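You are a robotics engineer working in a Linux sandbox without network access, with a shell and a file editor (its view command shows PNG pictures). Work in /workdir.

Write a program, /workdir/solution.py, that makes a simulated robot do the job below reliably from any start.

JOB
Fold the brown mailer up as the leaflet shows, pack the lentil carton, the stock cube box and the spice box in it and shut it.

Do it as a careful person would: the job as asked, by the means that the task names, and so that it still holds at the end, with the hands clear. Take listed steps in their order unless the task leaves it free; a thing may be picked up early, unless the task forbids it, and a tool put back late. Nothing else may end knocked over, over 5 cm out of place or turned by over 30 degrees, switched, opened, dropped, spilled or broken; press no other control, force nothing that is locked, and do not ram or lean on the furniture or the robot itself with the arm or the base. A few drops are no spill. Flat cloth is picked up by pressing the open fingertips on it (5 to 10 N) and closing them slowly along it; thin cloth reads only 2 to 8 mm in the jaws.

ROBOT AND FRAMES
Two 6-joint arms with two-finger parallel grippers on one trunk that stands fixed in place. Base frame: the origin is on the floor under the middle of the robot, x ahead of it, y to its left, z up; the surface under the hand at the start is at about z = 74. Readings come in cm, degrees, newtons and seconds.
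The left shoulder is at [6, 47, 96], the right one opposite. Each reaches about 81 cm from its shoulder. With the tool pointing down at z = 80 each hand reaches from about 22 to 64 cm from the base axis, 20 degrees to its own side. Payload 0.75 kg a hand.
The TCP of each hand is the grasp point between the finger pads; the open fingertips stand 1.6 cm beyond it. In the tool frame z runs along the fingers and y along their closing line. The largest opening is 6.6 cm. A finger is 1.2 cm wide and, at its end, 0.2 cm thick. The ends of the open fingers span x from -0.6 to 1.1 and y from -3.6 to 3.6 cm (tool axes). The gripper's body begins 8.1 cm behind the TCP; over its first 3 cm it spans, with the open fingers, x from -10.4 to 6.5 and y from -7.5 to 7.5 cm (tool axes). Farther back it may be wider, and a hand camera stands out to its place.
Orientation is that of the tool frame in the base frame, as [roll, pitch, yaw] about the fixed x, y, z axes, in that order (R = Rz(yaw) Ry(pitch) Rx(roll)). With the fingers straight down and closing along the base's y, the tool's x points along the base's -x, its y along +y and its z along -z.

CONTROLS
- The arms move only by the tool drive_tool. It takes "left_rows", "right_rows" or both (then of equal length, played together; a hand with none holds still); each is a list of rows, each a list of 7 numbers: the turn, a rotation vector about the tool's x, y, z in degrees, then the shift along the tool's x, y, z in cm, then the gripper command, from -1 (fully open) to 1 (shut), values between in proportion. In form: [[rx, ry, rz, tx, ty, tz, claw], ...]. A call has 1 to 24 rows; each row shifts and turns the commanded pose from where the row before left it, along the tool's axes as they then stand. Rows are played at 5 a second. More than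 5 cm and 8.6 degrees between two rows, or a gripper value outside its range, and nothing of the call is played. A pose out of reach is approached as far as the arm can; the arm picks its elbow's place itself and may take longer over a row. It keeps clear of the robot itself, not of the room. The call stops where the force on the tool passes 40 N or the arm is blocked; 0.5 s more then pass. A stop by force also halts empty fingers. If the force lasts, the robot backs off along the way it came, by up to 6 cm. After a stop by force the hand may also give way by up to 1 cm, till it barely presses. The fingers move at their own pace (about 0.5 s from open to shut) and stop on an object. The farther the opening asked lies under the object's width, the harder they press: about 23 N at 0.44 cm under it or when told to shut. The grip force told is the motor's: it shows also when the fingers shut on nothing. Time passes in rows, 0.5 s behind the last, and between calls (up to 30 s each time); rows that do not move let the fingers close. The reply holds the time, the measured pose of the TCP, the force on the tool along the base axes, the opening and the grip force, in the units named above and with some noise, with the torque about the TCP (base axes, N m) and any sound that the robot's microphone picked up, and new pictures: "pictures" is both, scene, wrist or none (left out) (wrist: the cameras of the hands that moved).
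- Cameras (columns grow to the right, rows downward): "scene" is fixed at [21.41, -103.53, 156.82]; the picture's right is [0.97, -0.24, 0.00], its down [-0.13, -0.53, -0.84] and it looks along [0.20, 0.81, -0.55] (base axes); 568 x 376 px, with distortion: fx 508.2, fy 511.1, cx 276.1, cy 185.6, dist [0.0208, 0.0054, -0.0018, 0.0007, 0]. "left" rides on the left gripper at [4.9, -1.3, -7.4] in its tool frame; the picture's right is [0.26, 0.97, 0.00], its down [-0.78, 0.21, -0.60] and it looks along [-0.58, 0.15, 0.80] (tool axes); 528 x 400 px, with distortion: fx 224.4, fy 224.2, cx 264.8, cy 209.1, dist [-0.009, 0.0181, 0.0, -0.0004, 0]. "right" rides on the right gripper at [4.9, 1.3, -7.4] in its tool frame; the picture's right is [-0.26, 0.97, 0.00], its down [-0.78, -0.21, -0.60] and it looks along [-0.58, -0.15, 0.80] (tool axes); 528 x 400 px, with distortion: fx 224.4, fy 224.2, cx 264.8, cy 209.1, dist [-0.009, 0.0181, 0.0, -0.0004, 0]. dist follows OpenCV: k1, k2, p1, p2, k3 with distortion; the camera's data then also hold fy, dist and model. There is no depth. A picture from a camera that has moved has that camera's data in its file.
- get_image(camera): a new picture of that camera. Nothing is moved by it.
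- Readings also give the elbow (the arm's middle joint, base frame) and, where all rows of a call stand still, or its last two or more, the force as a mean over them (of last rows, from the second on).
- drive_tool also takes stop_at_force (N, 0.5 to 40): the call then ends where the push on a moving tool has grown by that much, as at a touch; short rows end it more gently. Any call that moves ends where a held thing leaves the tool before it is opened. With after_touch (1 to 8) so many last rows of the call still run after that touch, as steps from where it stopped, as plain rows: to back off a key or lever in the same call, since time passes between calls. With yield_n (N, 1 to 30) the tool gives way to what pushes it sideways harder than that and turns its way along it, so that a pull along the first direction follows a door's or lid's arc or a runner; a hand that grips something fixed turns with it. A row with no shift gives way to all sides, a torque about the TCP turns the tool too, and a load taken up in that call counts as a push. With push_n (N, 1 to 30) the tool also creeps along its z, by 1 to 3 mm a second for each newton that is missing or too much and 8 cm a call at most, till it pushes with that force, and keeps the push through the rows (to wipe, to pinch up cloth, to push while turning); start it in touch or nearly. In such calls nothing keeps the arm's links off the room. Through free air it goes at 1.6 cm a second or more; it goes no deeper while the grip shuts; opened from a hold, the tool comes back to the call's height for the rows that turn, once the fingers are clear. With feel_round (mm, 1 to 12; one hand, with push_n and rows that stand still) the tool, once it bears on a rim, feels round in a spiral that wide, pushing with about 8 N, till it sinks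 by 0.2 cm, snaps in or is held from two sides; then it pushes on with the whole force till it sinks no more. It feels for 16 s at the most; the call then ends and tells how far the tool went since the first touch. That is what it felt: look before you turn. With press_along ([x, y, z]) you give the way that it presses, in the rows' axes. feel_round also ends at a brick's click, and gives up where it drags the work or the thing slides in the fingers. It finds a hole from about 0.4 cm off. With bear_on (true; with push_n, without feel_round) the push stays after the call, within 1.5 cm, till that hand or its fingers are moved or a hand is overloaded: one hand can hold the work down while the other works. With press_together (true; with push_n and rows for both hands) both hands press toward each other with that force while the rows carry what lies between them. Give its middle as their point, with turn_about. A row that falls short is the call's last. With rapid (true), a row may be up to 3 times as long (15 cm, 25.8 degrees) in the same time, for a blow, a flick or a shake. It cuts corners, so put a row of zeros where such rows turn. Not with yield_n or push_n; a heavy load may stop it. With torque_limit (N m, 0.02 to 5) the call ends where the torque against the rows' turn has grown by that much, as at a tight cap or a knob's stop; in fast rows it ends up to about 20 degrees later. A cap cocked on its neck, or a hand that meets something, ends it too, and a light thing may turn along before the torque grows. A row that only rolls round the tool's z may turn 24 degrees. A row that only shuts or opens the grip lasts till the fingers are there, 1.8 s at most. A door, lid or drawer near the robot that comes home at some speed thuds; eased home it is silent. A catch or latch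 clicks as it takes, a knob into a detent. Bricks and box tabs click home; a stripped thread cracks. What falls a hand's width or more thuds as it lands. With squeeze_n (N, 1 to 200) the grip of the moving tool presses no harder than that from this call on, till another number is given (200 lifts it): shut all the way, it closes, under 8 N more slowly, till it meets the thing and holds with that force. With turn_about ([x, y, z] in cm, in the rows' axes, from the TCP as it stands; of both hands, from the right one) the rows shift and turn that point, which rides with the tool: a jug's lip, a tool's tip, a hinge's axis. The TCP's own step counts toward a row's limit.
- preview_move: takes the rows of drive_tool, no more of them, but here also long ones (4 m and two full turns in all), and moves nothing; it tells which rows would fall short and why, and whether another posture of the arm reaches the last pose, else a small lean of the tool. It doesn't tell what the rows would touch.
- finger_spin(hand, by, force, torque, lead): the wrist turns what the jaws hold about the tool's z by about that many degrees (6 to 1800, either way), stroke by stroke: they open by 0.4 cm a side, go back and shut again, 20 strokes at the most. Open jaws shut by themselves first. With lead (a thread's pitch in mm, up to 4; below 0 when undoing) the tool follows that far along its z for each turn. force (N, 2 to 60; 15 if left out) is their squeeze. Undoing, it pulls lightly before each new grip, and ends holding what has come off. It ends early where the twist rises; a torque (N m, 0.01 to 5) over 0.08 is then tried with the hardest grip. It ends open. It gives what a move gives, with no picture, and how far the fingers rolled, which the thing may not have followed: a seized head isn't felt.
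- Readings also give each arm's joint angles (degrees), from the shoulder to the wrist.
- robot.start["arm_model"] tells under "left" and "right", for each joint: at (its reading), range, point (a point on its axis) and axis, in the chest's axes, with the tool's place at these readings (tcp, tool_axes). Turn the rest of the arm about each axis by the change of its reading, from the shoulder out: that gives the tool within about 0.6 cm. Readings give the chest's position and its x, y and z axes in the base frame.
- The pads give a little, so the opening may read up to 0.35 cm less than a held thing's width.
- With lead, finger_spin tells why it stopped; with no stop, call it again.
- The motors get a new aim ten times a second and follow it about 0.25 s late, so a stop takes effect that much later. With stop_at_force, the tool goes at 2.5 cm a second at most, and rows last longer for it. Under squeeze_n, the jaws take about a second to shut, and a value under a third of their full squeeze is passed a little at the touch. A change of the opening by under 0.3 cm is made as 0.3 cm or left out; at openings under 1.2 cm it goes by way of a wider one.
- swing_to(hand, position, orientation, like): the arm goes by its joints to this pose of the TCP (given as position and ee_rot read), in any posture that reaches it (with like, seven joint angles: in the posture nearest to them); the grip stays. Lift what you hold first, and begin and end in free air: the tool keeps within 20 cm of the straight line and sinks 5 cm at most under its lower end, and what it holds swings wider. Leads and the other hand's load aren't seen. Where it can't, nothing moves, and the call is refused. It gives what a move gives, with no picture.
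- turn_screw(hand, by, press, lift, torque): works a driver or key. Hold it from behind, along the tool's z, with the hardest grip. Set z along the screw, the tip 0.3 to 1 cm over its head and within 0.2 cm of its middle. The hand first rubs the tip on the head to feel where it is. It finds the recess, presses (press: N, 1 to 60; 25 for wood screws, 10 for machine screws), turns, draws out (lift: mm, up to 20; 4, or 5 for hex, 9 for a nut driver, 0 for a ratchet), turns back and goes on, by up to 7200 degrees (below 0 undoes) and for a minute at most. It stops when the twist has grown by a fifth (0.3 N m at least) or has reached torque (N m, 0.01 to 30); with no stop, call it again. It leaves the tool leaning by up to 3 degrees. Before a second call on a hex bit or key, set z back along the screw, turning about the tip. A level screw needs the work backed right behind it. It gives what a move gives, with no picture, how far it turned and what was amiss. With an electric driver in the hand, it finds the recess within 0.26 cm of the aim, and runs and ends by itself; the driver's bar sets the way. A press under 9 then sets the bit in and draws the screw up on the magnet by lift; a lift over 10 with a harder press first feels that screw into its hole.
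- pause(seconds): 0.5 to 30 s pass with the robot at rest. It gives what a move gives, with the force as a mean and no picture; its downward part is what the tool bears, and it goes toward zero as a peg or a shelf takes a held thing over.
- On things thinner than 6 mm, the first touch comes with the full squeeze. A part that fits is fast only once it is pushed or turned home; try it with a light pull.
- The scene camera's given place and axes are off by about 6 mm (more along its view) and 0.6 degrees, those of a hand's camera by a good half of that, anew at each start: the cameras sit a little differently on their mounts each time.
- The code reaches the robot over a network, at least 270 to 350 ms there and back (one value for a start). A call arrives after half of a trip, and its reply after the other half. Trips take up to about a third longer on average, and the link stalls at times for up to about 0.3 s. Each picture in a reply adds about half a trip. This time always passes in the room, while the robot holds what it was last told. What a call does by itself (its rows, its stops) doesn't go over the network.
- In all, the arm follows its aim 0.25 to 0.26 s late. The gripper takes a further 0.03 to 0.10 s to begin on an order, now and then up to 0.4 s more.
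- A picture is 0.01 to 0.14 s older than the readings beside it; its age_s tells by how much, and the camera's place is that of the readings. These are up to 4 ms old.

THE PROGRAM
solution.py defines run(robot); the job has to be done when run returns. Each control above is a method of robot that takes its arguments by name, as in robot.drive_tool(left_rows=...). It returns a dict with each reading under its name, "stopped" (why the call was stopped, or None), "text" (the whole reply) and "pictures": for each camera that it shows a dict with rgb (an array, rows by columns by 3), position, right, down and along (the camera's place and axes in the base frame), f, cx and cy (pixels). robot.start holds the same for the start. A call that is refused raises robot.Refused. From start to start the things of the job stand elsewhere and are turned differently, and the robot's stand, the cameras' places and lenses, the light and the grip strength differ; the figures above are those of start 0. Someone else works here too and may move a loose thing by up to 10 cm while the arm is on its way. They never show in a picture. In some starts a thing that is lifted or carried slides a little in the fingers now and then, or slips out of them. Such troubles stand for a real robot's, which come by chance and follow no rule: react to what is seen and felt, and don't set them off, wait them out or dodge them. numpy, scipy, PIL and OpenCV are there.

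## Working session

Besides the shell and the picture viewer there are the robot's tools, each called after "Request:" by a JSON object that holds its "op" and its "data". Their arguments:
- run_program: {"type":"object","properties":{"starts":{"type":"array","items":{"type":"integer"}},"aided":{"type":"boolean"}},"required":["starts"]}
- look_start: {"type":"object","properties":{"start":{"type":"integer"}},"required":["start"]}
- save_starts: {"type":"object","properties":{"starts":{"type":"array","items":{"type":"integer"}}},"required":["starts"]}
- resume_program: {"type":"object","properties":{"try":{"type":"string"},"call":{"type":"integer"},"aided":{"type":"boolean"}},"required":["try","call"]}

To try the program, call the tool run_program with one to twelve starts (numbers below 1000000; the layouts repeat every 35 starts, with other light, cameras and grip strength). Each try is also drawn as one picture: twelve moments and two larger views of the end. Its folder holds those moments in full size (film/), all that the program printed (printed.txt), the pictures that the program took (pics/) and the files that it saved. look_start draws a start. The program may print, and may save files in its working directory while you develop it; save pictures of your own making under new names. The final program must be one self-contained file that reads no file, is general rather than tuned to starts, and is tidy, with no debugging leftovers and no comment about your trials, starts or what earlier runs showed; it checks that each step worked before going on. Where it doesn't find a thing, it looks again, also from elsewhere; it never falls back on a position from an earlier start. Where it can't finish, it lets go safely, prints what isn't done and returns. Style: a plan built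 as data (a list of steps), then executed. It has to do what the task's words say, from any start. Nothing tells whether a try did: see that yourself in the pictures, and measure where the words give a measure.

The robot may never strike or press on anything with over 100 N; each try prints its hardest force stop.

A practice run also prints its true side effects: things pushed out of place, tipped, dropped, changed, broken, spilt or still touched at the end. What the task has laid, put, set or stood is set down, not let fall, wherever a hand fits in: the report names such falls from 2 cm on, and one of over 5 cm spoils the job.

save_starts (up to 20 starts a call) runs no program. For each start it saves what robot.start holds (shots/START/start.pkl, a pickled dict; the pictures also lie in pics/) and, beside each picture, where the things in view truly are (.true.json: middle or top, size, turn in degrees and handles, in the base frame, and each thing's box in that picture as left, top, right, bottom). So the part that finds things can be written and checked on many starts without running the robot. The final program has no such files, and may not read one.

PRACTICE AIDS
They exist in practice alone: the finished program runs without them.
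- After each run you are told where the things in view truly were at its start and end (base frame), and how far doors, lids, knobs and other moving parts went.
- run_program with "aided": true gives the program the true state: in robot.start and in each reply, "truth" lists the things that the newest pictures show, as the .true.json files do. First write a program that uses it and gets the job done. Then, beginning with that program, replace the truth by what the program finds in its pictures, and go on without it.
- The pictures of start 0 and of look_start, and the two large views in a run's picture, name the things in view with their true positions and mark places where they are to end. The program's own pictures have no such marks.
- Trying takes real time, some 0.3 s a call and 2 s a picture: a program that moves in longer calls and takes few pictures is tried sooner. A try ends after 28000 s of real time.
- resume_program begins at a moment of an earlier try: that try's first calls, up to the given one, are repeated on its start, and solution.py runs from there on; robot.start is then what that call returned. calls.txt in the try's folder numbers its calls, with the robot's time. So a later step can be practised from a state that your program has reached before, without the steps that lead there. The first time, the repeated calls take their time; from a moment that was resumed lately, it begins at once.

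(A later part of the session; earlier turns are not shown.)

```bash
cd /workdir && cat src/d_arm.py src/e_cell.py
```

```text
# ---------------------------------------------------------------- arms

JOINTS = [0, 1, 3, 4, 5, 6]
TIP = Frame([0.4, 0, 1.68])
WIDEST = 6.6
FRICTION = vec(0.15, 0, 0.38, 0.17, 0.21, 0.12)
FRICTION_PER_LEVER = vec(0, 0.0165, 0, 0, 0, 0)
SAG_PER_LEVER = vec(0, 0.022, 0.016, 0.047, 0.025, 0)
STIFFNESS = vec(110, 670, 575, 200, 95, 26)


def read_frame(reply, hand):
    roll, pitch, yaw = reply[hand + "_ee_rot"]
    return Frame(reply[hand + "_position"], rot_z(yaw) @ rot_y(pitch) @ rot_x(roll))


def roll_pitch_yaw(R):
    return np.degrees([np.arctan2(R[2, 1], R[2, 2]), -np.arcsin(R[2, 0]), np.arctan2(R[1, 0], R[0, 0])]).tolist()


class Arm:
    """The kinematics of one arm, and what has been learnt about how far its readings are off."""

    def __init__(self, hand, start):
        model = start["arm_model"][hand]
        chest = Frame(start["chest position"], nearest_rotation(np.array(start["chest axes"]).T))
        self.hand = hand
        self.rest = np.array(model["at"])[JOINTS]
        self.limits = np.array(model["range"])[JOINTS]
        self.points = chest.out(np.array(model["point"])[JOINTS])
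        self.axes = unit(np.array(model["axis"])[JOINTS] @ chest.R.T)
        self.rest_tool = chest @ Frame(model["tcp"], nearest_rotation(np.array(model["tool_axes"]).T))
        self.errors = np.zeros(12)
        self.joints = self.rest
        self.read(start)
        self.mount = self.nominal(self.joints).inverse() @ given_frame(start["pictures"][hand])
        self.command = read_frame(start, hand)
        self.aim = self.joints.copy()
        self.lag = np.zeros(6)
        self.push = np.zeros(3)
        self.opening = WIDEST

    def read(self, reply):
        guess = np.array(reply[self.hand + "_joint angles"])[JOINTS]
        exact, _ = self.solve(read_frame(reply, self.hand), guess)
        self.joints = exact if abs(exact - guess).max() < 1 else guess
        self.width = reply[self.hand + "_width"]
        self.force = np.array(reply[self.hand + "_wrist_force"])

    def chain(self, joints):
        frame, points, axes = Frame(), [], []
        for point, axis, angle in zip(self.points, self.axes, joints - self.rest):
            points.append(frame.out(point))
            axes.append(frame.R @ axis)
            R = turn(axis * angle)
            frame = frame @ Frame(point - R @ point, R)
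        return frame @ self.rest_tool, np.array(points), np.array(axes)

    def nominal(self, joints):
        return self.chain(joints)[0]

    def solve(self, tool, joints):
        """Joint angles near the given ones that put the tool there, and by how much they miss."""
        for _ in range(60):
            now, points, axes = self.chain(joints)
            miss = np.r_[tool.p - now.p, 20 * np.radians(rotvec(tool.R @ now.R.T))]
            if np.linalg.norm(miss) < 0.003:
                break
            J = np.r_[np.cross(axes, now.p - points).T, 20 * axes.T]
            step = np.degrees(np.linalg.solve(J.T @ J + 0.3 * np.eye(6), J.T @ miss))
            joints = np.clip(joints + step * min(1, 15 / abs(step).max()), *self.limits.T)
        return joints, np.linalg.norm(miss)

    def levers(self, joints):
        """The lever of the hand's weight about each joint."""
        tool, points, axes = self.chain(joints)
        return (np.cross(tool.out([0, 0, -10]) - points, [0, 0, -1]) * axes).sum(axis=1)

    def friction(self, joints):
        """By how much each joint trails its command."""
        return FRICTION + FRICTION_PER_LEVER * abs(self.levers(joints))

    def lead(self, lag, joints, new):
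        """How far the command has to be ahead of each joint after this step."""
        friction = self.friction(new)
        return np.clip(lag + 8 * (new - joints), -friction, friction)

    def slip(self, joints, errors):
        """True minus read joint angles: an offset for each, and a sag that grows with the lever of the hand."""
        sag = np.zeros(6)
        sag[[1, 2, 4]] = errors[6:9] * self.levers(joints)[[1, 2, 4]] / (50, 30, 10)
        return errors[:6] + sag

    def true_tool(self, joints, errors=None):
        errors = self.errors if errors is None else errors
        return self.nominal(joints + self.slip(joints, errors)) @ Frame(errors[9:12])

    def joints_for(self, tip, near):
        """The readings at which the fingertips truly stand there."""
        true, miss = self.solve(tip @ TIP.inverse() @ Frame(-self.errors[9:12]), near + self.slip(near, self.errors))
        return true - self.slip(true - self.errors[:6], self.errors), miss

    def posture_for(self, tip, wrist=1):
        """Readings for that pose with the wrist bent the usual way (1) or the other way (-1), if there are any."""
        for roll in (0, -120, 120):
            joints, miss = self.joints_for(tip, vec(35, 30, 110, 30 if wrist > 0 else -90, 45 * wrist, roll))
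            if miss < 0.1 and joints[4] * wrist > 0:
                return joints
        return None

    def margin(self, tip):
        """How many degrees that pose lies from the joints' limits and from a straight or twisted wrist."""
        joints = self.posture_for(tip)
        if joints is None:
            return -1
        return min(joints[4], 135 - abs(joints[3]), *(joints - self.limits[:, 0]), *(self.limits[:, 1] - joints))

    def command_for(self, joints, lag, push):
        """The pose to ask for, so that the soft joints come to these angles and the tips push with that force."""
        tool, points, axes = self.chain(joints)
        give = np.cross(axes, tool.out(TIP.p) - points) @ push / STIFFNESS
        return self.nominal(joints + lag - SAG_PER_LEVER * self.levers(joints) + give)

    def row_to(self, frame, opening):
        """The row of drive_tool that takes the command there, or as far as one row may."""
        step = self.command.inverse() @ frame
        spin = rotvec(step.R)
        share = min(1, 8.5 / max(np.linalg.norm(spin), 1e-9), 4.9 / max(np.linalg.norm(step.p), 1e-9))
        self.command, self.opening = self.command.nudged(share * np.r_[step.p, spin]), opening
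        return np.r_[share * spin, share * step.p, np.clip(1 - 2 * opening / WIDEST, -1, 1)].tolist()

    @property
    def tip(self):
        return self.true_tool(self.joints) @ TIP


# ---------------------------------------------------------------- moving and looking

class Stopped(Failed):
    """A move ended early."""


class Goal(NamedTuple):
    """Where the fingertips are to be, how far open, how fast they go there (cm a row) and their push (N)."""
    tip: Frame
    opening: float = None
    pace: float = 2.5
    push: np.ndarray = np.zeros(3)


class Cell:
    """The robot, with its estimates of its own errors and of where the mailer is."""

    def __init__(self, robot):
        self.robot = robot
        self.reply = robot.start
        self.arms = {hand: Arm(hand, robot.start) for hand in HANDS}
        self.hands = {hand: Hand(self, hand) for hand in HANDS}
        self.scene = given_frame(robot.start["pictures"]["scene"])
        self.box = None
        self.angles = {}
        self.locked = {}
        self.goods = {}
        self.views = []
        self.clicks = 0

    def take(self, reply):
        self.clicks += "".join(re.findall("heard: .*", reply.get("text", ""))).count("click")
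        if "left_position" in reply:
            self.reply = reply
            for arm in self.arms.values():
                arm.read(reply)
        return reply

    def picture(self, camera, reply=None):
        data = (reply or self.take(self.robot.get_image(camera=camera)))["pictures"][camera]
        if camera == "scene":
            return Picture(data, self.scene)
        arm = self.arms[camera]
        return Picture(data, arm.true_tool(arm.joints) @ arm.mount, camera, arm.joints)

    def planned_tip(self, hand):
        arm = self.arms[hand]
        return arm.true_tool(arm.aim) @ TIP

    def sample_paths(self, paths):
        """One (tip, opening, push) a row for each hand; the hands pass their n-th goals together."""
        rows = {hand: [] for hand in paths}
        last = {hand: (self.planned_tip(hand), self.arms[hand].opening, self.arms[hand].push) for hand in paths}
        for index in range(max(map(len, paths.values()))):
            goals = {hand: path[min(index, len(path) - 1)] for hand, path in paths.items()}
            count = 1
            for hand, goal in goals.items():
                tip, _, push = last[hand]
                swing = np.linalg.norm(rotvec(tip.R.T @ goal.tip.R)) / min(7.0, 2 + 3 * goal.pace)
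                travel = np.linalg.norm(goal.tip.p - tip.p) / goal.pace
                count = max(count, int(np.ceil(max(travel, swing, np.linalg.norm(goal.push - push) / 3) - 1e-6)))
            for hand, goal in goals.items():
                tip, opening, push = last[hand]
                last[hand] = (goal.tip, opening if goal.opening is None else goal.opening, goal.push)
                rows[hand] += [(tip.toward(goal.tip, share), last[hand][1], push + share * (goal.push - push))
                               for share in np.arange(1, count + 1) / count]
        return rows

    def play(self, commands, carrying=False, **options):
        """Sends the hands through these commanded (frame, opening) pairs.

        Card may slide out of the fingers on the way; the move then goes on from where it stopped.
        """
        while any(commands.values()):
            rows = {hand + "_rows": [self.arms[hand].row_to(*command) for command in frames[:24]]
                    for hand, frames in commands.items()}
            reply = self.take(self.robot.drive_tool(pictures="none", **rows, **options))
            played = 24
            if reply["stopped"] or "out of reach" in reply["text"]:
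                slid = re.search(r"row (\d+).*held thing left", reply["stopped"] or "")
                if carrying or not slid:
                    self.forget_aims()
                    raise Stopped(reply["stopped"] or "a pose was out of reach")
                played, count = int(slid.group(1)) - 1, max(map(len, commands.values()))
                for hand, arm in self.arms.items():
                    commands.setdefault(hand, [(arm.command, arm.opening)] * count)
                    arm.command = read_frame(reply, hand)
            commands = {hand: frames[played:] for hand, frames in commands.items()}

    def move(self, settle=0, **given):
        """Moves through a list of goals for each hand named, leading each joint by its friction."""
        paths = {hand: given.pop(hand) for hand in HANDS if hand in given}
        commands, ends = {}, {}
        for hand, rows in self.sample_paths(paths).items():
            arm, commands[hand] = self.arms[hand], []
            joints, lag = arm.aim, arm.lag
            for tip, opening, push in rows:
                new, miss = arm.joints_for(tip, joints)
                if miss > 0.5:
                    raise Failed(f"the {hand} hand cannot reach {np.round(tip.p, 1)}")
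                joints, lag = new, arm.lead(lag, joints, new)
                commands[hand].append((arm.command_for(joints, lag, push), opening))
            ends[hand] = (joints, lag, push)
        for hand, end in ends.items():
            self.arms[hand].aim, self.arms[hand].lag, self.arms[hand].push = end
        self.play(commands, **given)
        if settle:
            self.settle(paths, settle)

    def swing(self, hand, tip, wrist=1):
        """Goes there by the joints, which also tells exactly what pose the arm is commanded to."""
        arm = self.arms[hand]
        joints = arm.posture_for(tip, wrist)
        if joints is None:
            raise Failed(f"the {hand} hand cannot reach {np.round(tip.p, 1)}")
        lag = arm.lead(0, arm.joints, joints)
        command = arm.command_for(joints, lag, np.zeros(3))
        reply = self.take(self.robot.swing_to(hand=hand, position=command.p.tolist(),
                                              orientation=roll_pitch_yaw(command.R),
                                              like=np.insert(joints, 2, 0).tolist()))
        arm.command, arm.aim, arm.lag, arm.push = command, joints, lag, np.zeros(3)
        if reply["stopped"]:
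            self.forget_aims()
            raise Stopped(reply["stopped"])

    def forget_aims(self):
        """After a stop both arms are told to stay where they are."""
        for hand, arm in self.arms.items():
            arm.command, arm.aim = read_frame(self.reply, hand), arm.joints
            arm.lag, arm.push = np.zeros(6), np.zeros(3)

    def settle(self, hands, tolerance):
        """Pushes the joints that friction has left short of their aim."""
        for _ in range(5):
            commands = {}
            for hand in hands:
                arm = self.arms[hand]
                if np.linalg.norm(arm.tip.p - self.planned_tip(hand).p) > tolerance:
                    short, friction = arm.aim - arm.joints, arm.friction(arm.aim)
                    leading = np.sign(short) * arm.lag > 0.6 * friction
                    pushed = np.where(leading, arm.lag + short, 0.85 * np.sign(short) * friction)
                    arm.lag = np.clip(np.where(abs(short) > 0.04, pushed, arm.lag), -friction - 1, friction + 1)
                    commands[hand] = [(arm.command_for(arm.aim, arm.lag, arm.push), arm.opening)]
            if not commands:
                return
            self.play(commands)


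def tool_axes(pointing, camera_side):
    """The tool's axes with the fingers pointing that way and the hand camera toward that side."""
    z = unit(pointing)
    y = unit(np.cross(z, camera_side))
    return np.array([np.cross(y, z), y, z]).T


def posture(heading, lean=0.0, roll=0.0):
    """Fingers leaning by `lean` toward `heading` with the camera behind them, then rolled about themselves."""
    return rot_z(heading) @ rot_y(-lean) @ np.diag([-1.0, 1, -1]) @ rot_z(roll)


MIRROR = np.diag([1.0, -1, 1])


class Hand:
    """One hand at the mailer.  Poses are written for the right hand and mirrored for the left."""

    def __init__(self, cell, name):
        self.cell, self.name, self.arm = cell, name, cell.arms[name]
        self.mirror = np.eye(3) if name == "right" else MIRROR

    @property
    def other(self):
        return self.cell.hands["left" if self.name == "right" else "right"]

    def at(self, p, axes, opening=None, pace=2.5, push=(0, 0, 0), finger=None, frame=None):
        """A goal in the mailer's frame for the point between the tips, or for the tip that lies toward `finger`."""
        frame = frame or self.cell.box
        R = axes if np.ndim(axes) == 2 else posture(*axes)
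        if finger is not None:
            p = p - np.sign(R[:, 1] @ finger) * R[:, 1] * opening / 2
        tip = Frame(self.mirror @ p, self.mirror @ R @ self.mirror)
        return Goal(frame @ tip, opening, pace, frame.R @ self.mirror @ push)

    def here(self, shift=(0, 0, 0), opening=None, pace=2.5, push=(0, 0, 0), back=0.0):
        """A goal next to the present aim: shifted in the mailer's axes, and drawn back along the fingers."""
        tip, axes = self.cell.planned_tip(self.name), self.cell.box.R @ self.mirror
        return Goal(Frame(tip.p + axes @ shift - back * tip.R[:, 2], tip.R), opening, pace, axes @ push)

    def finger_height(self, finger):
        """How high over the table the tip is that lies toward `finger`."""
        tip = self.arm.tip
        side = np.sign(tip.R[:, 1] @ self.cell.box.R @ self.mirror @ finger)
        return tip.out(side * Y * self.arm.width / 2)[2] - TABLE

    def go(self, *goals, **options):
        self.cell.move(**{self.name: goals}, **options)

    def swing(self, goal, wrist=1):
        self.cell.swing(self.name, goal.tip, wrist)


def both(cell, path, **options):
    """Moves both hands along the same path, mirrored."""
    cell.move(**{name: path(hand) for name, hand in cell.hands.items()}, **options)
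```

```bash
cd /workdir && cat src/j_fold.py src/k_plan.py
```

```text
# ---------------------------------------------------------------- folding
#
# Folded card springs back by about two fifths, so each crease is bent well past the angle it is to keep.

def on_panel(name, point, **angles):
    """Where a point of the right half of the flat blank is, with the creases bent so."""
    return panel_frames({key.replace("_", " "): angle for key, angle in angles.items()})[name].out(point)


def let_set(cell, seconds):
    """Keeps a crease bent for a while, so that it takes its set."""
    cell.take(cell.robot.pause(seconds=seconds))


def press_floor(hand, spot, axes, opening, force):
    """Holds the mailer down with the fingertips on its floor."""
    hand.go(hand.at((spot[0], -12, 10), axes, opening), hand.at((*spot, 8), axes), hand.at((*spot, 1.1), axes),
            settle=0.15)
    hand.go(hand.at((*spot, 0.45), axes, pace=0.3), hand.at((*spot, 0.45), axes, push=-force * Z))


def lift_off(hand, *then):
    hand.go(hand.here(), hand.here(1.5 * Z), *then)


def leave_floor(hand):
    lift_off(hand, hand.here(8 * Z), hand.here((0, -14, 12)))


def over_rim(hand, z, **more):
    """A goal for the shut fingers over the hand's own side wall."""
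    return hand.at((-3, -8.8, z), (90, 37, 0), 0, **more)


def press_rim(hand, force):
    """The way onto the rim of the side wall, ending with that push."""
    return [over_rim(hand, 9), over_rim(hand, 7.2), over_rim(hand, 5.9, pace=0.3), over_rim(hand, 5.9, push=-force * Z)]


def leave_rim(hand):
    return [hand.here(), hand.here(1.5 * Z, pace=0.5), hand.here((-2, -10, 7))]


def drag_blank(cell, place, x, opening):
    """Slides the blank there under the fingertips of both hands."""
    start, target = cell.box, on_table(*place)

    def path(*heights, frame=start, **more):
        return lambda hand: [hand.at((x, -12, z), (90, 20, 0), opening, frame=frame, **more) for z in heights]
    both(cell, path(7, 4, 1), settle=0.15)
    both(cell, path(0.45, pace=0.3))
    both(cell, lambda hand: path(*[0.45] * 4)(hand) + path(*[0.45] * 3, frame=target, pace=0.8)(hand), push_n=3)
    cell.box = target
    both(cell, path(4, 11, frame=target))


def lift_edge(cell, name, x, y, rock):
    """Presses the card with one fingertip, hooks its edge with the other and rocks back, to bend the edge up."""
    hand, span = cell.hands[name], 6.2

    def outer(inward, z, lean, **more):
        return hand.at((x, y + inward, z), (90, lean, 90), span, finger=-Y, **more)

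    def inner(inward, z, lean, opening=span, **more):
        return hand.at((x, y + inward + span, z), (90, lean, 90), span, finger=Y, **more)._replace(opening=opening)

    hand.swing(outer(-0.9, 12, 2))
    hand.go(outer(-0.9, 6, 2), outer(-0.9, 1, 1), inner(-0.9, 0.9, 0), settle=0.15)
    hand.go(inner(-0.9, 0.3, 0, pace=0.3), inner(-0.9, 0.3, 0, push=-9 * Z))
    card = hand.finger_height(Y)
    hand.go(inner(-0.9, card + 0.2, 0, pace=0.3), outer(-0.9, card - 0.1, 5, pace=0.3),
            outer(-0.9, card - 0.3, 5, push=-9 * Z))
    table = hand.finger_height(-Y)
    tilt = np.clip(np.degrees((card - table) / span) + 0.4, 0.5, 5)
    z, press = card + 0.08, 2 * Y - 24 * Z
    hand.go(outer(-0.9, table + 0.05, tilt + 1.5, push=-Z), outer(0.2, table + 0.05, tilt + 1.5, pace=0.25, push=-Z),
            inner(0.2, z, tilt, pace=0.2, push=-Z), inner(0.2, z, tilt, push=-24 * Z), inner(0.2, z, tilt, push=press))
    hand.go(inner(0.2, z, tilt, 0, push=press), squeeze_n=7.5)
    if hand.arm.width > span - 0.7:
        hand.go(inner(0.2, z, -4, 0, pace=2, push=press), inner(0.2, z + 0.1, -rock, 0, pace=2, push=press - 3 * Z))
    opening = min(WIDEST, hand.arm.width + 0.6)
    hand.go(hand.here(opening=opening), hand.here(0.5 * Z, opening, 0.5), squeeze_n=200)
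    hand.go(hand.here((0, -0.6, 1.5), WIDEST, 0.5), inner(-0.5, 7, 0, WIDEST), inner(-0.5, 12, 0, WIDEST))


def raise_wall(cell, name, wall, skew, hold):
    """Takes a wall by its lifted ear and swings it over, while the other hand holds the floor down."""
    hand, s, top = cell.hands[name], 1 if wall == "back" else -1, 158
    ear = f"right {wall} ear"

    def grip(angle):
        slant = np.interp(angle, (10, 60), (skew, 28))
        bend = np.interp(angle, (0, 10, 85, 100, 160), (50, 50, 0, -3, -42))
        held = Frame((s * 8.9, -10.4, CARD / 2), tool_axes((-s * sind(slant), cosd(slant), 0), (-s, 0, 0)))
        return panel_frames({wall: angle, ear: bend})[ear] @ held

    def swung(angle, peak=0, opening=0, pace=1.2):
        bending = max(0, angle - max(0, 0.55 * (max(angle, peak) - 12))) / 7.2
        inward = np.interp(angle, (0, 20, 70, 90, 120, 160), (0, 4, 6, 10, 12, 4))
        push = bending * vec(-s * sind(angle), 0, cosd(angle)) - inward * vec(s * cosd(angle), 0, sind(angle))
        return hand.at(grip(angle).p, grip(angle).R, opening, pace, push)

    def under(y, z, opening=4, pace=2.5):
        return hand.at((s * 8.9, y, z), grip(0).R, opening, pace, finger=-Z)

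    press_floor(hand.other, *hold, 22)
    hand.go(hand.at((0, -26, 16), (60, 0, 0)))
    hand.swing(hand.at((s * 6, -21, 14), grip(0).R), wrist=-1)
    hand.go(under(-16.6, 6), under(-16.6, 1.5), under(-16, 0.8, pace=0.4), settle=0.15)
    hand.go(under(-11, 0.8, pace=0.7), under(-10.8, 0.9, 3, 0.1), under(-10.6, 0.9, 2, 0.1), under(-10.4, 0.9, 1, 0.1),
            swung(0, opening=1, pace=0.3), settle=0.2)
    hand.go(swung(0), squeeze_n=200)
    if hand.arm.width < 0.08:
        raise Failed(f"the {wall} ear is not between the fingers")
    hand.go(*map(swung, np.linspace(9, 98, 10)), carrying=True)
    lift_off(hand.other, hand.other.at((-2 - s, -7, 7), (80, 25, 0)), hand.other.at((-4, -24, 11), (90, 15, 0)))
    hand.go(*map(swung, np.linspace(104, top, 10)), carrying=True)
    let_set(cell, 15)
    hand.go(*[swung(angle, top, pace=1.5) for angle in np.linspace(top, 85, 8)[1:]], swung(85)._replace(push=0 * Z))
    hand.go(hand.here(opening=3))
    hand.go(hand.here(back=9), hand.here((0, -4, 4), back=9))


def fold_ears(cell, name):
    """Sweeps this side's ears in with the shut fingers."""
    hand, top = cell.hands[name], 166
    press_floor(hand.other, (-1.5, -4), (90, 20, 0), 3.6, 14)
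    for wall, s, headings in (("back", 1, (100, 88, 72, 64)), ("front", -1, (85, 90, 102, 114))):
        ear, first = f"right {wall} ear", cell.angles.get(f"{name} {wall} ear", 0)

        def behind(angle, gap=0.3, out=4.0, pace=2.5):
            spot = panel_frames({wall: cell.angles[wall], ear: angle})[ear].out((s * 8.5, -9.5 - out, -gap))
            return hand.at(spot, (np.interp(angle, (0, 90, 140, 170), headings), 54, 0), 0, pace)
        if first < 55:
            start = behind(first - 5, 1.6, 7) if first < 40 else behind(first, 3)
            hand.go(hand.at((0, -21, 12), (90, 45, 0), 0), start._replace(tip=Frame(6 * Z) @ start.tip), start,
                    behind(first - 5, 1.3), *[behind(angle, pace=1) for angle in np.linspace(first - 5, top, 9)])
            let_set(cell, 3)
            hand.go(*[behind(angle, pace=1.5) for angle in np.linspace(top, 60, 5)],
                    behind(55, 1.5), hand.at((s * 3, -17, 9), (90, 45, 0)))
    hand.go(hand.at((0, -21, 12), (90, 45, 0)))
    leave_floor(hand.other)


def square_walls(cell):
    """Pushes the front and back walls upright, where the ears' friction on the floor keeps them."""
    hand = cell.hands["left"]
    press_floor(hand.other, (-1.8, -4.5), (90, 18, -90), 0, 16)
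    axes = (75, 45, 0)
    hand.go(hand.at((-9, -16, 12), axes, 0), hand.at((-10, -8, 8), axes), hand.at((-9, -7.5, 4.5), axes),
            hand.at((-5.9, -7.5, 4.5), axes, pace=0.5), hand.at((-8, -7.5, 4.5), axes, pace=0.3),
            hand.at((-9, -16, 10), axes))
    axes = (100, 50, 0)
    hand.go(hand.at((12, -19, 11), axes), hand.at((12, -11.5, 11), axes), hand.at((5.6, -11.5, 11), axes, pace=0.5),
            hand.at((9.5, -11.5, 11), axes, pace=0.3), hand.at((10, -19, 11), axes), hand.at((-1, -22, 13), (90, 45, 0)))
    leave_floor(hand.other)


def roll_side(cell, name):
    """Lifts the side, rolls it over the ears and presses its tabs into the floor."""
    hand, holder, x = cell.hands[name], cell.hands[name].other, -3.3
    rim_stands = cell.angles.get(holder.name + " outer", 0) > 80

    def scoop(y, z, pace=2.5):
        return hand.at((0, y, z), (90, 55, 90), 5, pace, finger=-Z)

    def raised(outer, inner):
        return scoop(*on_panel("right inner", (0, -19.92, -0.1), right_outer=outer, right_top=inner,
                               right_inner=inner)[1:], pace=1)

    def lead(y, z, opening, pace=2.5, lean=55, push=(0, 0, 0)):
        axes = rot_y(-np.interp(lean, (28, 48), (13, 0))) @ posture(90, lean, 90)
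        return hand.at((x, y, z), axes, opening, pace, push, finger=Y)

    def astride(y, z, lean=0):
        return lead(y, z, (y + 10) / cosd(lean), 1, lean)

    if rim_stands:
        holder.go(*press_rim(holder, 20))
    else:
        press_floor(holder, (-1.8, -4.5), (90, 18, -90), 0, 16)
    hand.swing(hand.at((-1, -22, 14), (90, 45, 90)))
    hand.go(scoop(-23.5, 7), scoop(-23.5, 1.8), scoop(-23, 0.75, 0.4), settle=0.15)
    hand.go(scoop(-20, 0.75, 0.6), raised(10, 12), raised(22, 12), raised(40, 12), raised(64, 16), raised(40, 11),
            scoop(-22, 5.5), scoop(-23, 7))
    hand.go(lead(-23, 6.5, 0), lead(-19, 6, 0), lead(-14.5, 7, 0, 1), lead(-11.5, 7.6, 0, 0.8), lead(-10.6, 7.8, 1.5, 0.8))
    hand.go(lead(-9.4, 7.9, 2.5, 0.5), lead(-8.4, 7.6, 3, 0.5), lead(-7.9, 6.6, 3.7, 0.4),
            lead(-7.9, 5.6, 3.7, 0.3, push=-8 * Z))
    hand.go(*[astride(*spot) for spot in ((-7.9, 5.6, 55), (-7.5, 5.2, 48), (-7, 4.8, 40), (-6.5, 4.4, 30),
                                          (-6, 3.9, 20), (-5.7, 3.3, 10), (-5.6, 2.7))])
    hand.go(*[astride(*spot) for spot in ((-5.8, 2.1), (-6.1, 1.5), (-6.5, 1.1), (-6.9, 1), (-7.3, 1), (-7.7, 1.2),
                                          (-8.1, 1.4), (-8.5, 1.7), (-8.9, 2))])
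    hand.go(hand.here(opening=0), squeeze_n=12)
    hand.go(hand.here(-0.7 * Z, 0, 0.15, -15 * Z))
    hand.go(hand.here())
    hand.go(hand.here(opening=1.5), squeeze_n=200)
    hand.go(hand.here(6.5 * Z), hand.at((-3.5, -16, 10), (90, 35, 90)), hand.at((-3.5, -18, 13), (90, 35, 0)))
    if rim_stands:
        holder.go(*leave_rim(holder))
    else:
        leave_floor(holder)


def seat_sides(cell):
    both(cell, lambda hand: press_rim(hand, 22))
    both(cell, leave_rim)


def slide_box(cell, place):
    """Slides the open box there with the fingertips on its rims, or on the side that still lies flat."""
    def contact(hand, height, pace=2.5, push=0):
        if cell.angles.get(hand.name + " outer", 0) > 80:
            return over_rim(hand, 5.8 + height, pace=pace, push=-push * Z)
        return hand.at((-3, -13, 0.4 + height), (90, 30, 0), 0, pace, -push * Z)
    both(cell, lambda hand: [contact(hand, 4), contact(hand, 1.2)], settle=0.2)
    both(cell, lambda hand: [contact(hand, 0, 0.3), contact(hand, 0, push=4)])
    cell.box = on_table(*place)
    both(cell, lambda hand: [contact(hand, 0, 0.8, 4)])
    both(cell, leave_rim)


def bend_flap(cell):
    """Takes the tuck flap by its faces and creases it toward the inside."""
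    hand, top = cell.hands["right"], 116
    held = Frame((26.18, -4.6, CARD / 2), tool_axes((-cosd(63), sind(63), 0), (sind(63), cosd(63), 0)))

    def bent(lid, flap, opening=0, back=0, **more):
        pose = panel_frames({"back": 90, "lid": lid, "flap": flap})["flap"] @ held @ Frame(-back * Z)
        return hand.at(pose.p, pose.R, opening, **more)

    lid, flap = cell.angles["back"] + cell.angles.get("lid", 0) - 90, cell.angles.get("flap", 0)
    hand.other.go(*press_rim(hand.other, 12))
    hand.swing(bent(lid, flap, back=8))
    hand.go(bent(lid, flap, 5, back=8), bent(lid, flap, 5))
    hand.go(bent(lid, flap))
    if hand.arm.width < 0.08:
        raise Failed("the flap is not between the fingers")
    hand.go(*[bent(min(angle / 3, 3), angle, pace=1.5, push=1.2 * X) for angle in np.linspace(flap, top, 9)[1:]])
    let_set(cell, 2)
    hand.go(*[bent(2, angle, pace=1.5) for angle in np.linspace(top, 62, 5)[1:]])
    hand.go(bent(2, 62, 3))
    hand.go(bent(2, 62, 3, back=6), hand.here((-3, -8, 0), back=6))
    hand.other.go(*leave_rim(hand.other))


def fold_wing(cell, name):
    """Sweeps a wing of the lid in, while the other hand holds the box down by the goods in it."""
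    hand, holder, top = cell.hands[name], cell.hands[name].other, 165
    lid = cell.angles["back"] + cell.angles["lid"] - 90

    def behind(angle, gap=0.3, out=3.4, load=1.0, pace=2.5):
        force = load * 11 / out
        wing = panel_frames({"back": 90, "lid": lid + 1.83 * force * cosd(angle), "right wing": angle})["right wing"]
        axes = (np.interp(angle, (0, 90, 140, 170), (105, 88, 72, 62)), 54, 0)
        return hand.at(wing.out((16.1, -8.72 - out, -gap)), axes, 0, pace, force * wing.R[:, 2])

    way = [holder.at((-7, -14, 13), (30, 25, 180), 0), holder.at((-4, -2, 9), PACKING), holder.at((-0.5, -1.2, 4), PACKING)]
    holder.swing(way[0])
    holder.go(*way, holder.at((-0.3, -1.2, 2.8), PACKING), settle=0.15)
    holder.go(holder.at((-0.3, -1.2, 2.25), PACKING, pace=0.3), holder.at((-0.3, -1.2, 2.25), PACKING, push=-14 * Z))
    first = cell.angles.get(name + " wing", 0)
    hand.swing(hand.at((2, -22, 15), (100, 54, 0)))
    hand.go(hand.at((4, -21, 13), (100, 54, 0), 0), behind(first, 2.2, 7.4 if first < 45 else 3.4, 0),
            behind(first, 2, load=0), behind(first, load=0, pace=1),
            *[behind(angle, pace=1) for angle in np.linspace(first + 12, top, 10)])
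    let_set(cell, 3)
    hand.go(*[behind(angle, load=max(0, (angle - 95) / (top - 95)), pace=1.5) for angle in np.linspace(top, 80, 5)],
            behind(70, 1.5, load=0), hand.at((0, -18, 12), (90, 45, 0)), hand.at((-3, -22, 14), (90, 30, 0)))
    lift_off(holder, *reversed(way), holder.at((-8, -19, 15), (30, 25, 180)))


LID_Y, LID_LEAN = -1.0, 58


def tuck_flap(hand, lid, rest):
    """Pinches the flap toward the lid and brings the lid down till the flap's edge is inside the front wall."""
    def pinch(lid, flap, on_flap=3.0, on_lid=3.0, gap=0.0, off=0.0, push=(0, 0), pace=2.5):
        frames = panel_frames({"back": 90, "lid": lid, "flap": flap})
        a = frames["flap"].out((23.18 + on_flap, LID_Y, -CARD / 2 - off))
        b = frames["lid"].out((23.18 - on_lid, LID_Y, -CARD / 2 - gap))
        axes = rot_y(-np.degrees(np.arctan2(b[2] - a[2], b[0] - a[0]))) @ posture(90, LID_LEAN, 180)
        return hand.at((a + b) / 2 + 0.5 * axes[:, 0], axes, min(WIDEST, np.linalg.norm(b - a)), pace,
                       frames["lid"].R @ (-push[0], 0, push[1]))

    def bend(flap, on_lid, gap):
        force = 0.072 * max(0, flap - rest)
        return pinch(lid + force * (11.48 * cosd(flap) + 4.3) / 1.8, flap, 4.3, on_lid, gap,
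                     push=(force * sind(flap), force * cosd(flap)), pace=0.7)

    start = pinch(lid, rest, 4.3, 0, 1.2, 1)
    hand.go(start._replace(tip=Frame(3 * Z) @ start.tip), start)
    hand.go(bend(rest, 0.3, 1.2), bend(75, 1, 1.3), bend(88, 1.8, 1.3), bend(100, 2.4, 1), bend(114, 3, 0.4))
    hand.go(*[pinch(angle, 114, push=(3, 1.2), pace=1) for angle in (lid + 8, 20, 28) if angle > lid],
            *[pinch(angle, 114, push=(force, 1.5), pace=0.8)
              for angle, force in ((36, 2.5), (44, 2), (52, 1.5), (58, 1.5)) if angle > lid],
            *[pinch(angle, flap, push=(1.5, 1.8), pace=0.5) for angle, flap in ((63, 114), (68, 113), (72, 111))])


def shut_lid(cell):
    """Tucks the flap in, unless it is in already, and presses the lid home with one fingertip."""
    hand, lid = cell.hands["right"], cell.angles["back"] + cell.angles["lid"] - 90

    def on_lid(angle, opening=6, tilt=6, gap=0.15, pace=0.5, force=0):
        axes = rot_y(-tilt) @ posture(90, LID_LEAN, 180)
        spot = on_panel("lid", (20.18, LID_Y, -gap), back=90, lid=angle) + 0.5 * axes[:, 0]
        return hand.at(spot, axes, opening, pace, -force * Z, finger=X)

    hand.swing(hand.at((3, -12, 24), (90, LID_LEAN, 180)))
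    if lid < 66:
        tuck_flap(hand, lid, cell.angles["flap"])
        let_set(cell, 3)
        hand.go(on_lid(72, 4.2, 28, force=1), on_lid(72, 5.2, 18, force=1), on_lid(73, 6, 10, force=1))
    else:
        hand.go(on_lid(lid, gap=4, pace=2.5), on_lid(lid))
    hand.go(*[on_lid(angle, force=2) for angle in (80, 87) if angle > lid], on_lid(90, force=5))
    let_set(cell, 5)
    hand.go(on_lid(90, gap=1, pace=0.4), on_lid(90, gap=6, pace=2.5), hand.at((-3, -16, 17), (90, LID_LEAN, 180)))


# ---------------------------------------------------------------- the plan

class Step(NamedTuple):
    """What to do, and how to tell that it worked."""
    words: str
    action: Callable
    arguments: tuple
    check: Callable
    tries: int = 3


def folded(**ranges):
    """A check that these creases stand at angles within (least, usual, most)."""
    ranges = {name.replace("_", " "): angles for name, angles in ranges.items()}

    def check(cell):
        look(cell, {name: usual for name, (_, usual, _) in ranges.items()})
        return all(least <= cell.angles[name] <= most for name, (least, _, most) in ranges.items())
    return check


def placed(place, distance=1.3, angle=3):
    def check(cell):
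        look(cell)
        return near(cell.box, on_table(*place), distance, angle)
    return check


def is_locked(cell):
    """Whether both sides stand; from then on the creases of the box's body are known to be square."""
    if not folded(left_outer=SQUARE, right_outer=SQUARE)(cell):
        return False
    cell.locked = {name: 90 for name in PANELS if name.endswith(("front", "back", "ear", "outer", "top", "inner"))}
    cell.angles.update(cell.locked)
    return True


def goods_steps(words, action, check, goods):
    return [Step(words.format(good.name), action, (good,), lambda cell, good=good: check(cell, good), 4) for good in goods]


FIRST_PLACE, SECOND_PLACE, THIRD_PLACE, PACKING_PLACE = (33.8, 1.5, 14), (42, 4, 2), (41.5, 10.5, 0), (38.5, 1, 0)
LIFTED, STANDING, TURNED_IN, SQUARE = (10, 16, 40), (70, 83, 100), (55, 93, 120), (80, 90, 98)

PLAN = [
    Step("find the blank", survey, (), is_surveyed),
    *goods_steps("set the {} aside", set_aside, is_aside, GOODS),
    Step("slide the blank between the hands", drag_blank, (FIRST_PLACE, 3, WIDEST), placed(FIRST_PLACE), 5),
    Step("lift the right side's edge", lift_edge, ("right", 0, -21.97, 42), folded(right_inner=LIFTED), 5),
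    Step("lift the right front ear", lift_edge, ("right", -8.6, -15.03, 40), folded(right_front_ear=LIFTED), 5),
    Step("lift the left side's edge", lift_edge, ("left", 0, -21.97, 42), folded(left_inner=LIFTED), 5),
    Step("lift the left back ear", lift_edge, ("left", 8.6, -15.03, 37), folded(left_back_ear=LIFTED), 5),
    Step("raise the back wall", raise_wall, ("left", "back", 28, ((-3, 0), (70, 35, 0), 5)),
         folded(back=STANDING, lid=(-15, 0, 15), left_back_ear=(-40, 0, 40), right_back_ear=(-40, -10, 40))),
    Step("slide the blank outward", drag_blank, (SECOND_PLACE, -2.5, 5), placed(SECOND_PLACE), 5),
    Step("raise the front wall", raise_wall, ("right", "front", 5, ((-1.2, -1), (82, 20, 0), 3.6)),
         folded(front=STANDING, left_front_ear=(-40, -5, 40), right_front_ear=(-40, 0, 40))),
    Step("fold the right ears in", fold_ears, ("right",), folded(right_front_ear=TURNED_IN, right_back_ear=TURNED_IN)),
    Step("fold the left ears in", fold_ears, ("left",), folded(left_front_ear=TURNED_IN, left_back_ear=TURNED_IN)),
    Step("push the walls upright", square_walls, (), folded(front=SQUARE, back=SQUARE)),
    Step("roll the left side in", roll_side, ("left",), folded(left_outer=SQUARE, left_top=(50, 88, 120), left_inner=(60, 92, 130))),
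    Step("slide the box to the left", slide_box, (THIRD_PLACE,), placed(THIRD_PLACE, 1.5, 4), 4),
    Step("roll the right side in", roll_side, ("right",), folded(right_outer=SQUARE, right_top=(50, 88, 120), right_inner=(60, 92, 130))),
    Step("press the sides home", seat_sides, (), is_locked),
    Step("slide the box between the hands", slide_box, (PACKING_PLACE,), placed(PACKING_PLACE), 4),
    *goods_steps("pack the {}", pack, is_packed, (LENTILS, STOCK)),
    Step("make room between them", make_gap, (), has_gap),
    *goods_steps("pack the {}", pack, is_packed, (SPICE,)),
    Step("make room for the wings", close_up, (), lambda cell: not in_way_of_wings(cell)),
    Step("crease the tuck flap", bend_flap, (), folded(flap=(48, 60, 80), lid=(-15, 1, 20))),
    Step("fold the left wing in", fold_wing, ("left",), folded(left_wing=(78, 95, 115))),
    Step("fold the right wing in", fold_wing, ("right",), folded(right_wing=(78, 95, 115))),
    Step("shut the lid", shut_lid, (), folded(lid=(85, 90, 96), flap=(75, 90, 105))),
]


def back_off(cell):
    """Lets go of the card and draws both hands back into free air."""
    for hand in cell.hands.values():
        for path in (lambda: [hand.here(opening=min(WIDEST, hand.arm.width + 1.2))],
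                     lambda: [hand.here(0.5 * Z, pace=0.5), hand.here(0.5 * Z, back=7)],
                     lambda: [hand.here((0, -4, max(0, TABLE + 13 - cell.planned_tip(hand.name).p[2])))]):
            try:
                hand.go(*path(), squeeze_n=200)
            except (Failed, cell.robot.Refused):
                continue


def carry_out(cell, step):
    """Does a step till its check passes; returns what was amiss if it never does."""
    trouble = None
    for _ in range(step.tries):
        try:
            step.action(cell, *step.arguments)
        except (Failed, cell.robot.Refused) as error:
            trouble = str(error)
            back_off(cell)
        try:
            if step.check(cell):
                return None
            trouble = trouble or "it does not look right"
        except (Failed, cell.robot.Refused) as error:
            trouble = str(error)
    return trouble


def run(robot):
    cell = Cell(robot)
    for number, step in enumerate(PLAN):
        trouble = carry_out(cell, step)
        if trouble:
            print(f"Could not {step.words}: {trouble}.")
            print("Not done: " + "; ".join(left.words for left in PLAN[number:]) + ".")
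            return
    print("The mailer is folded, packed and shut.")
```

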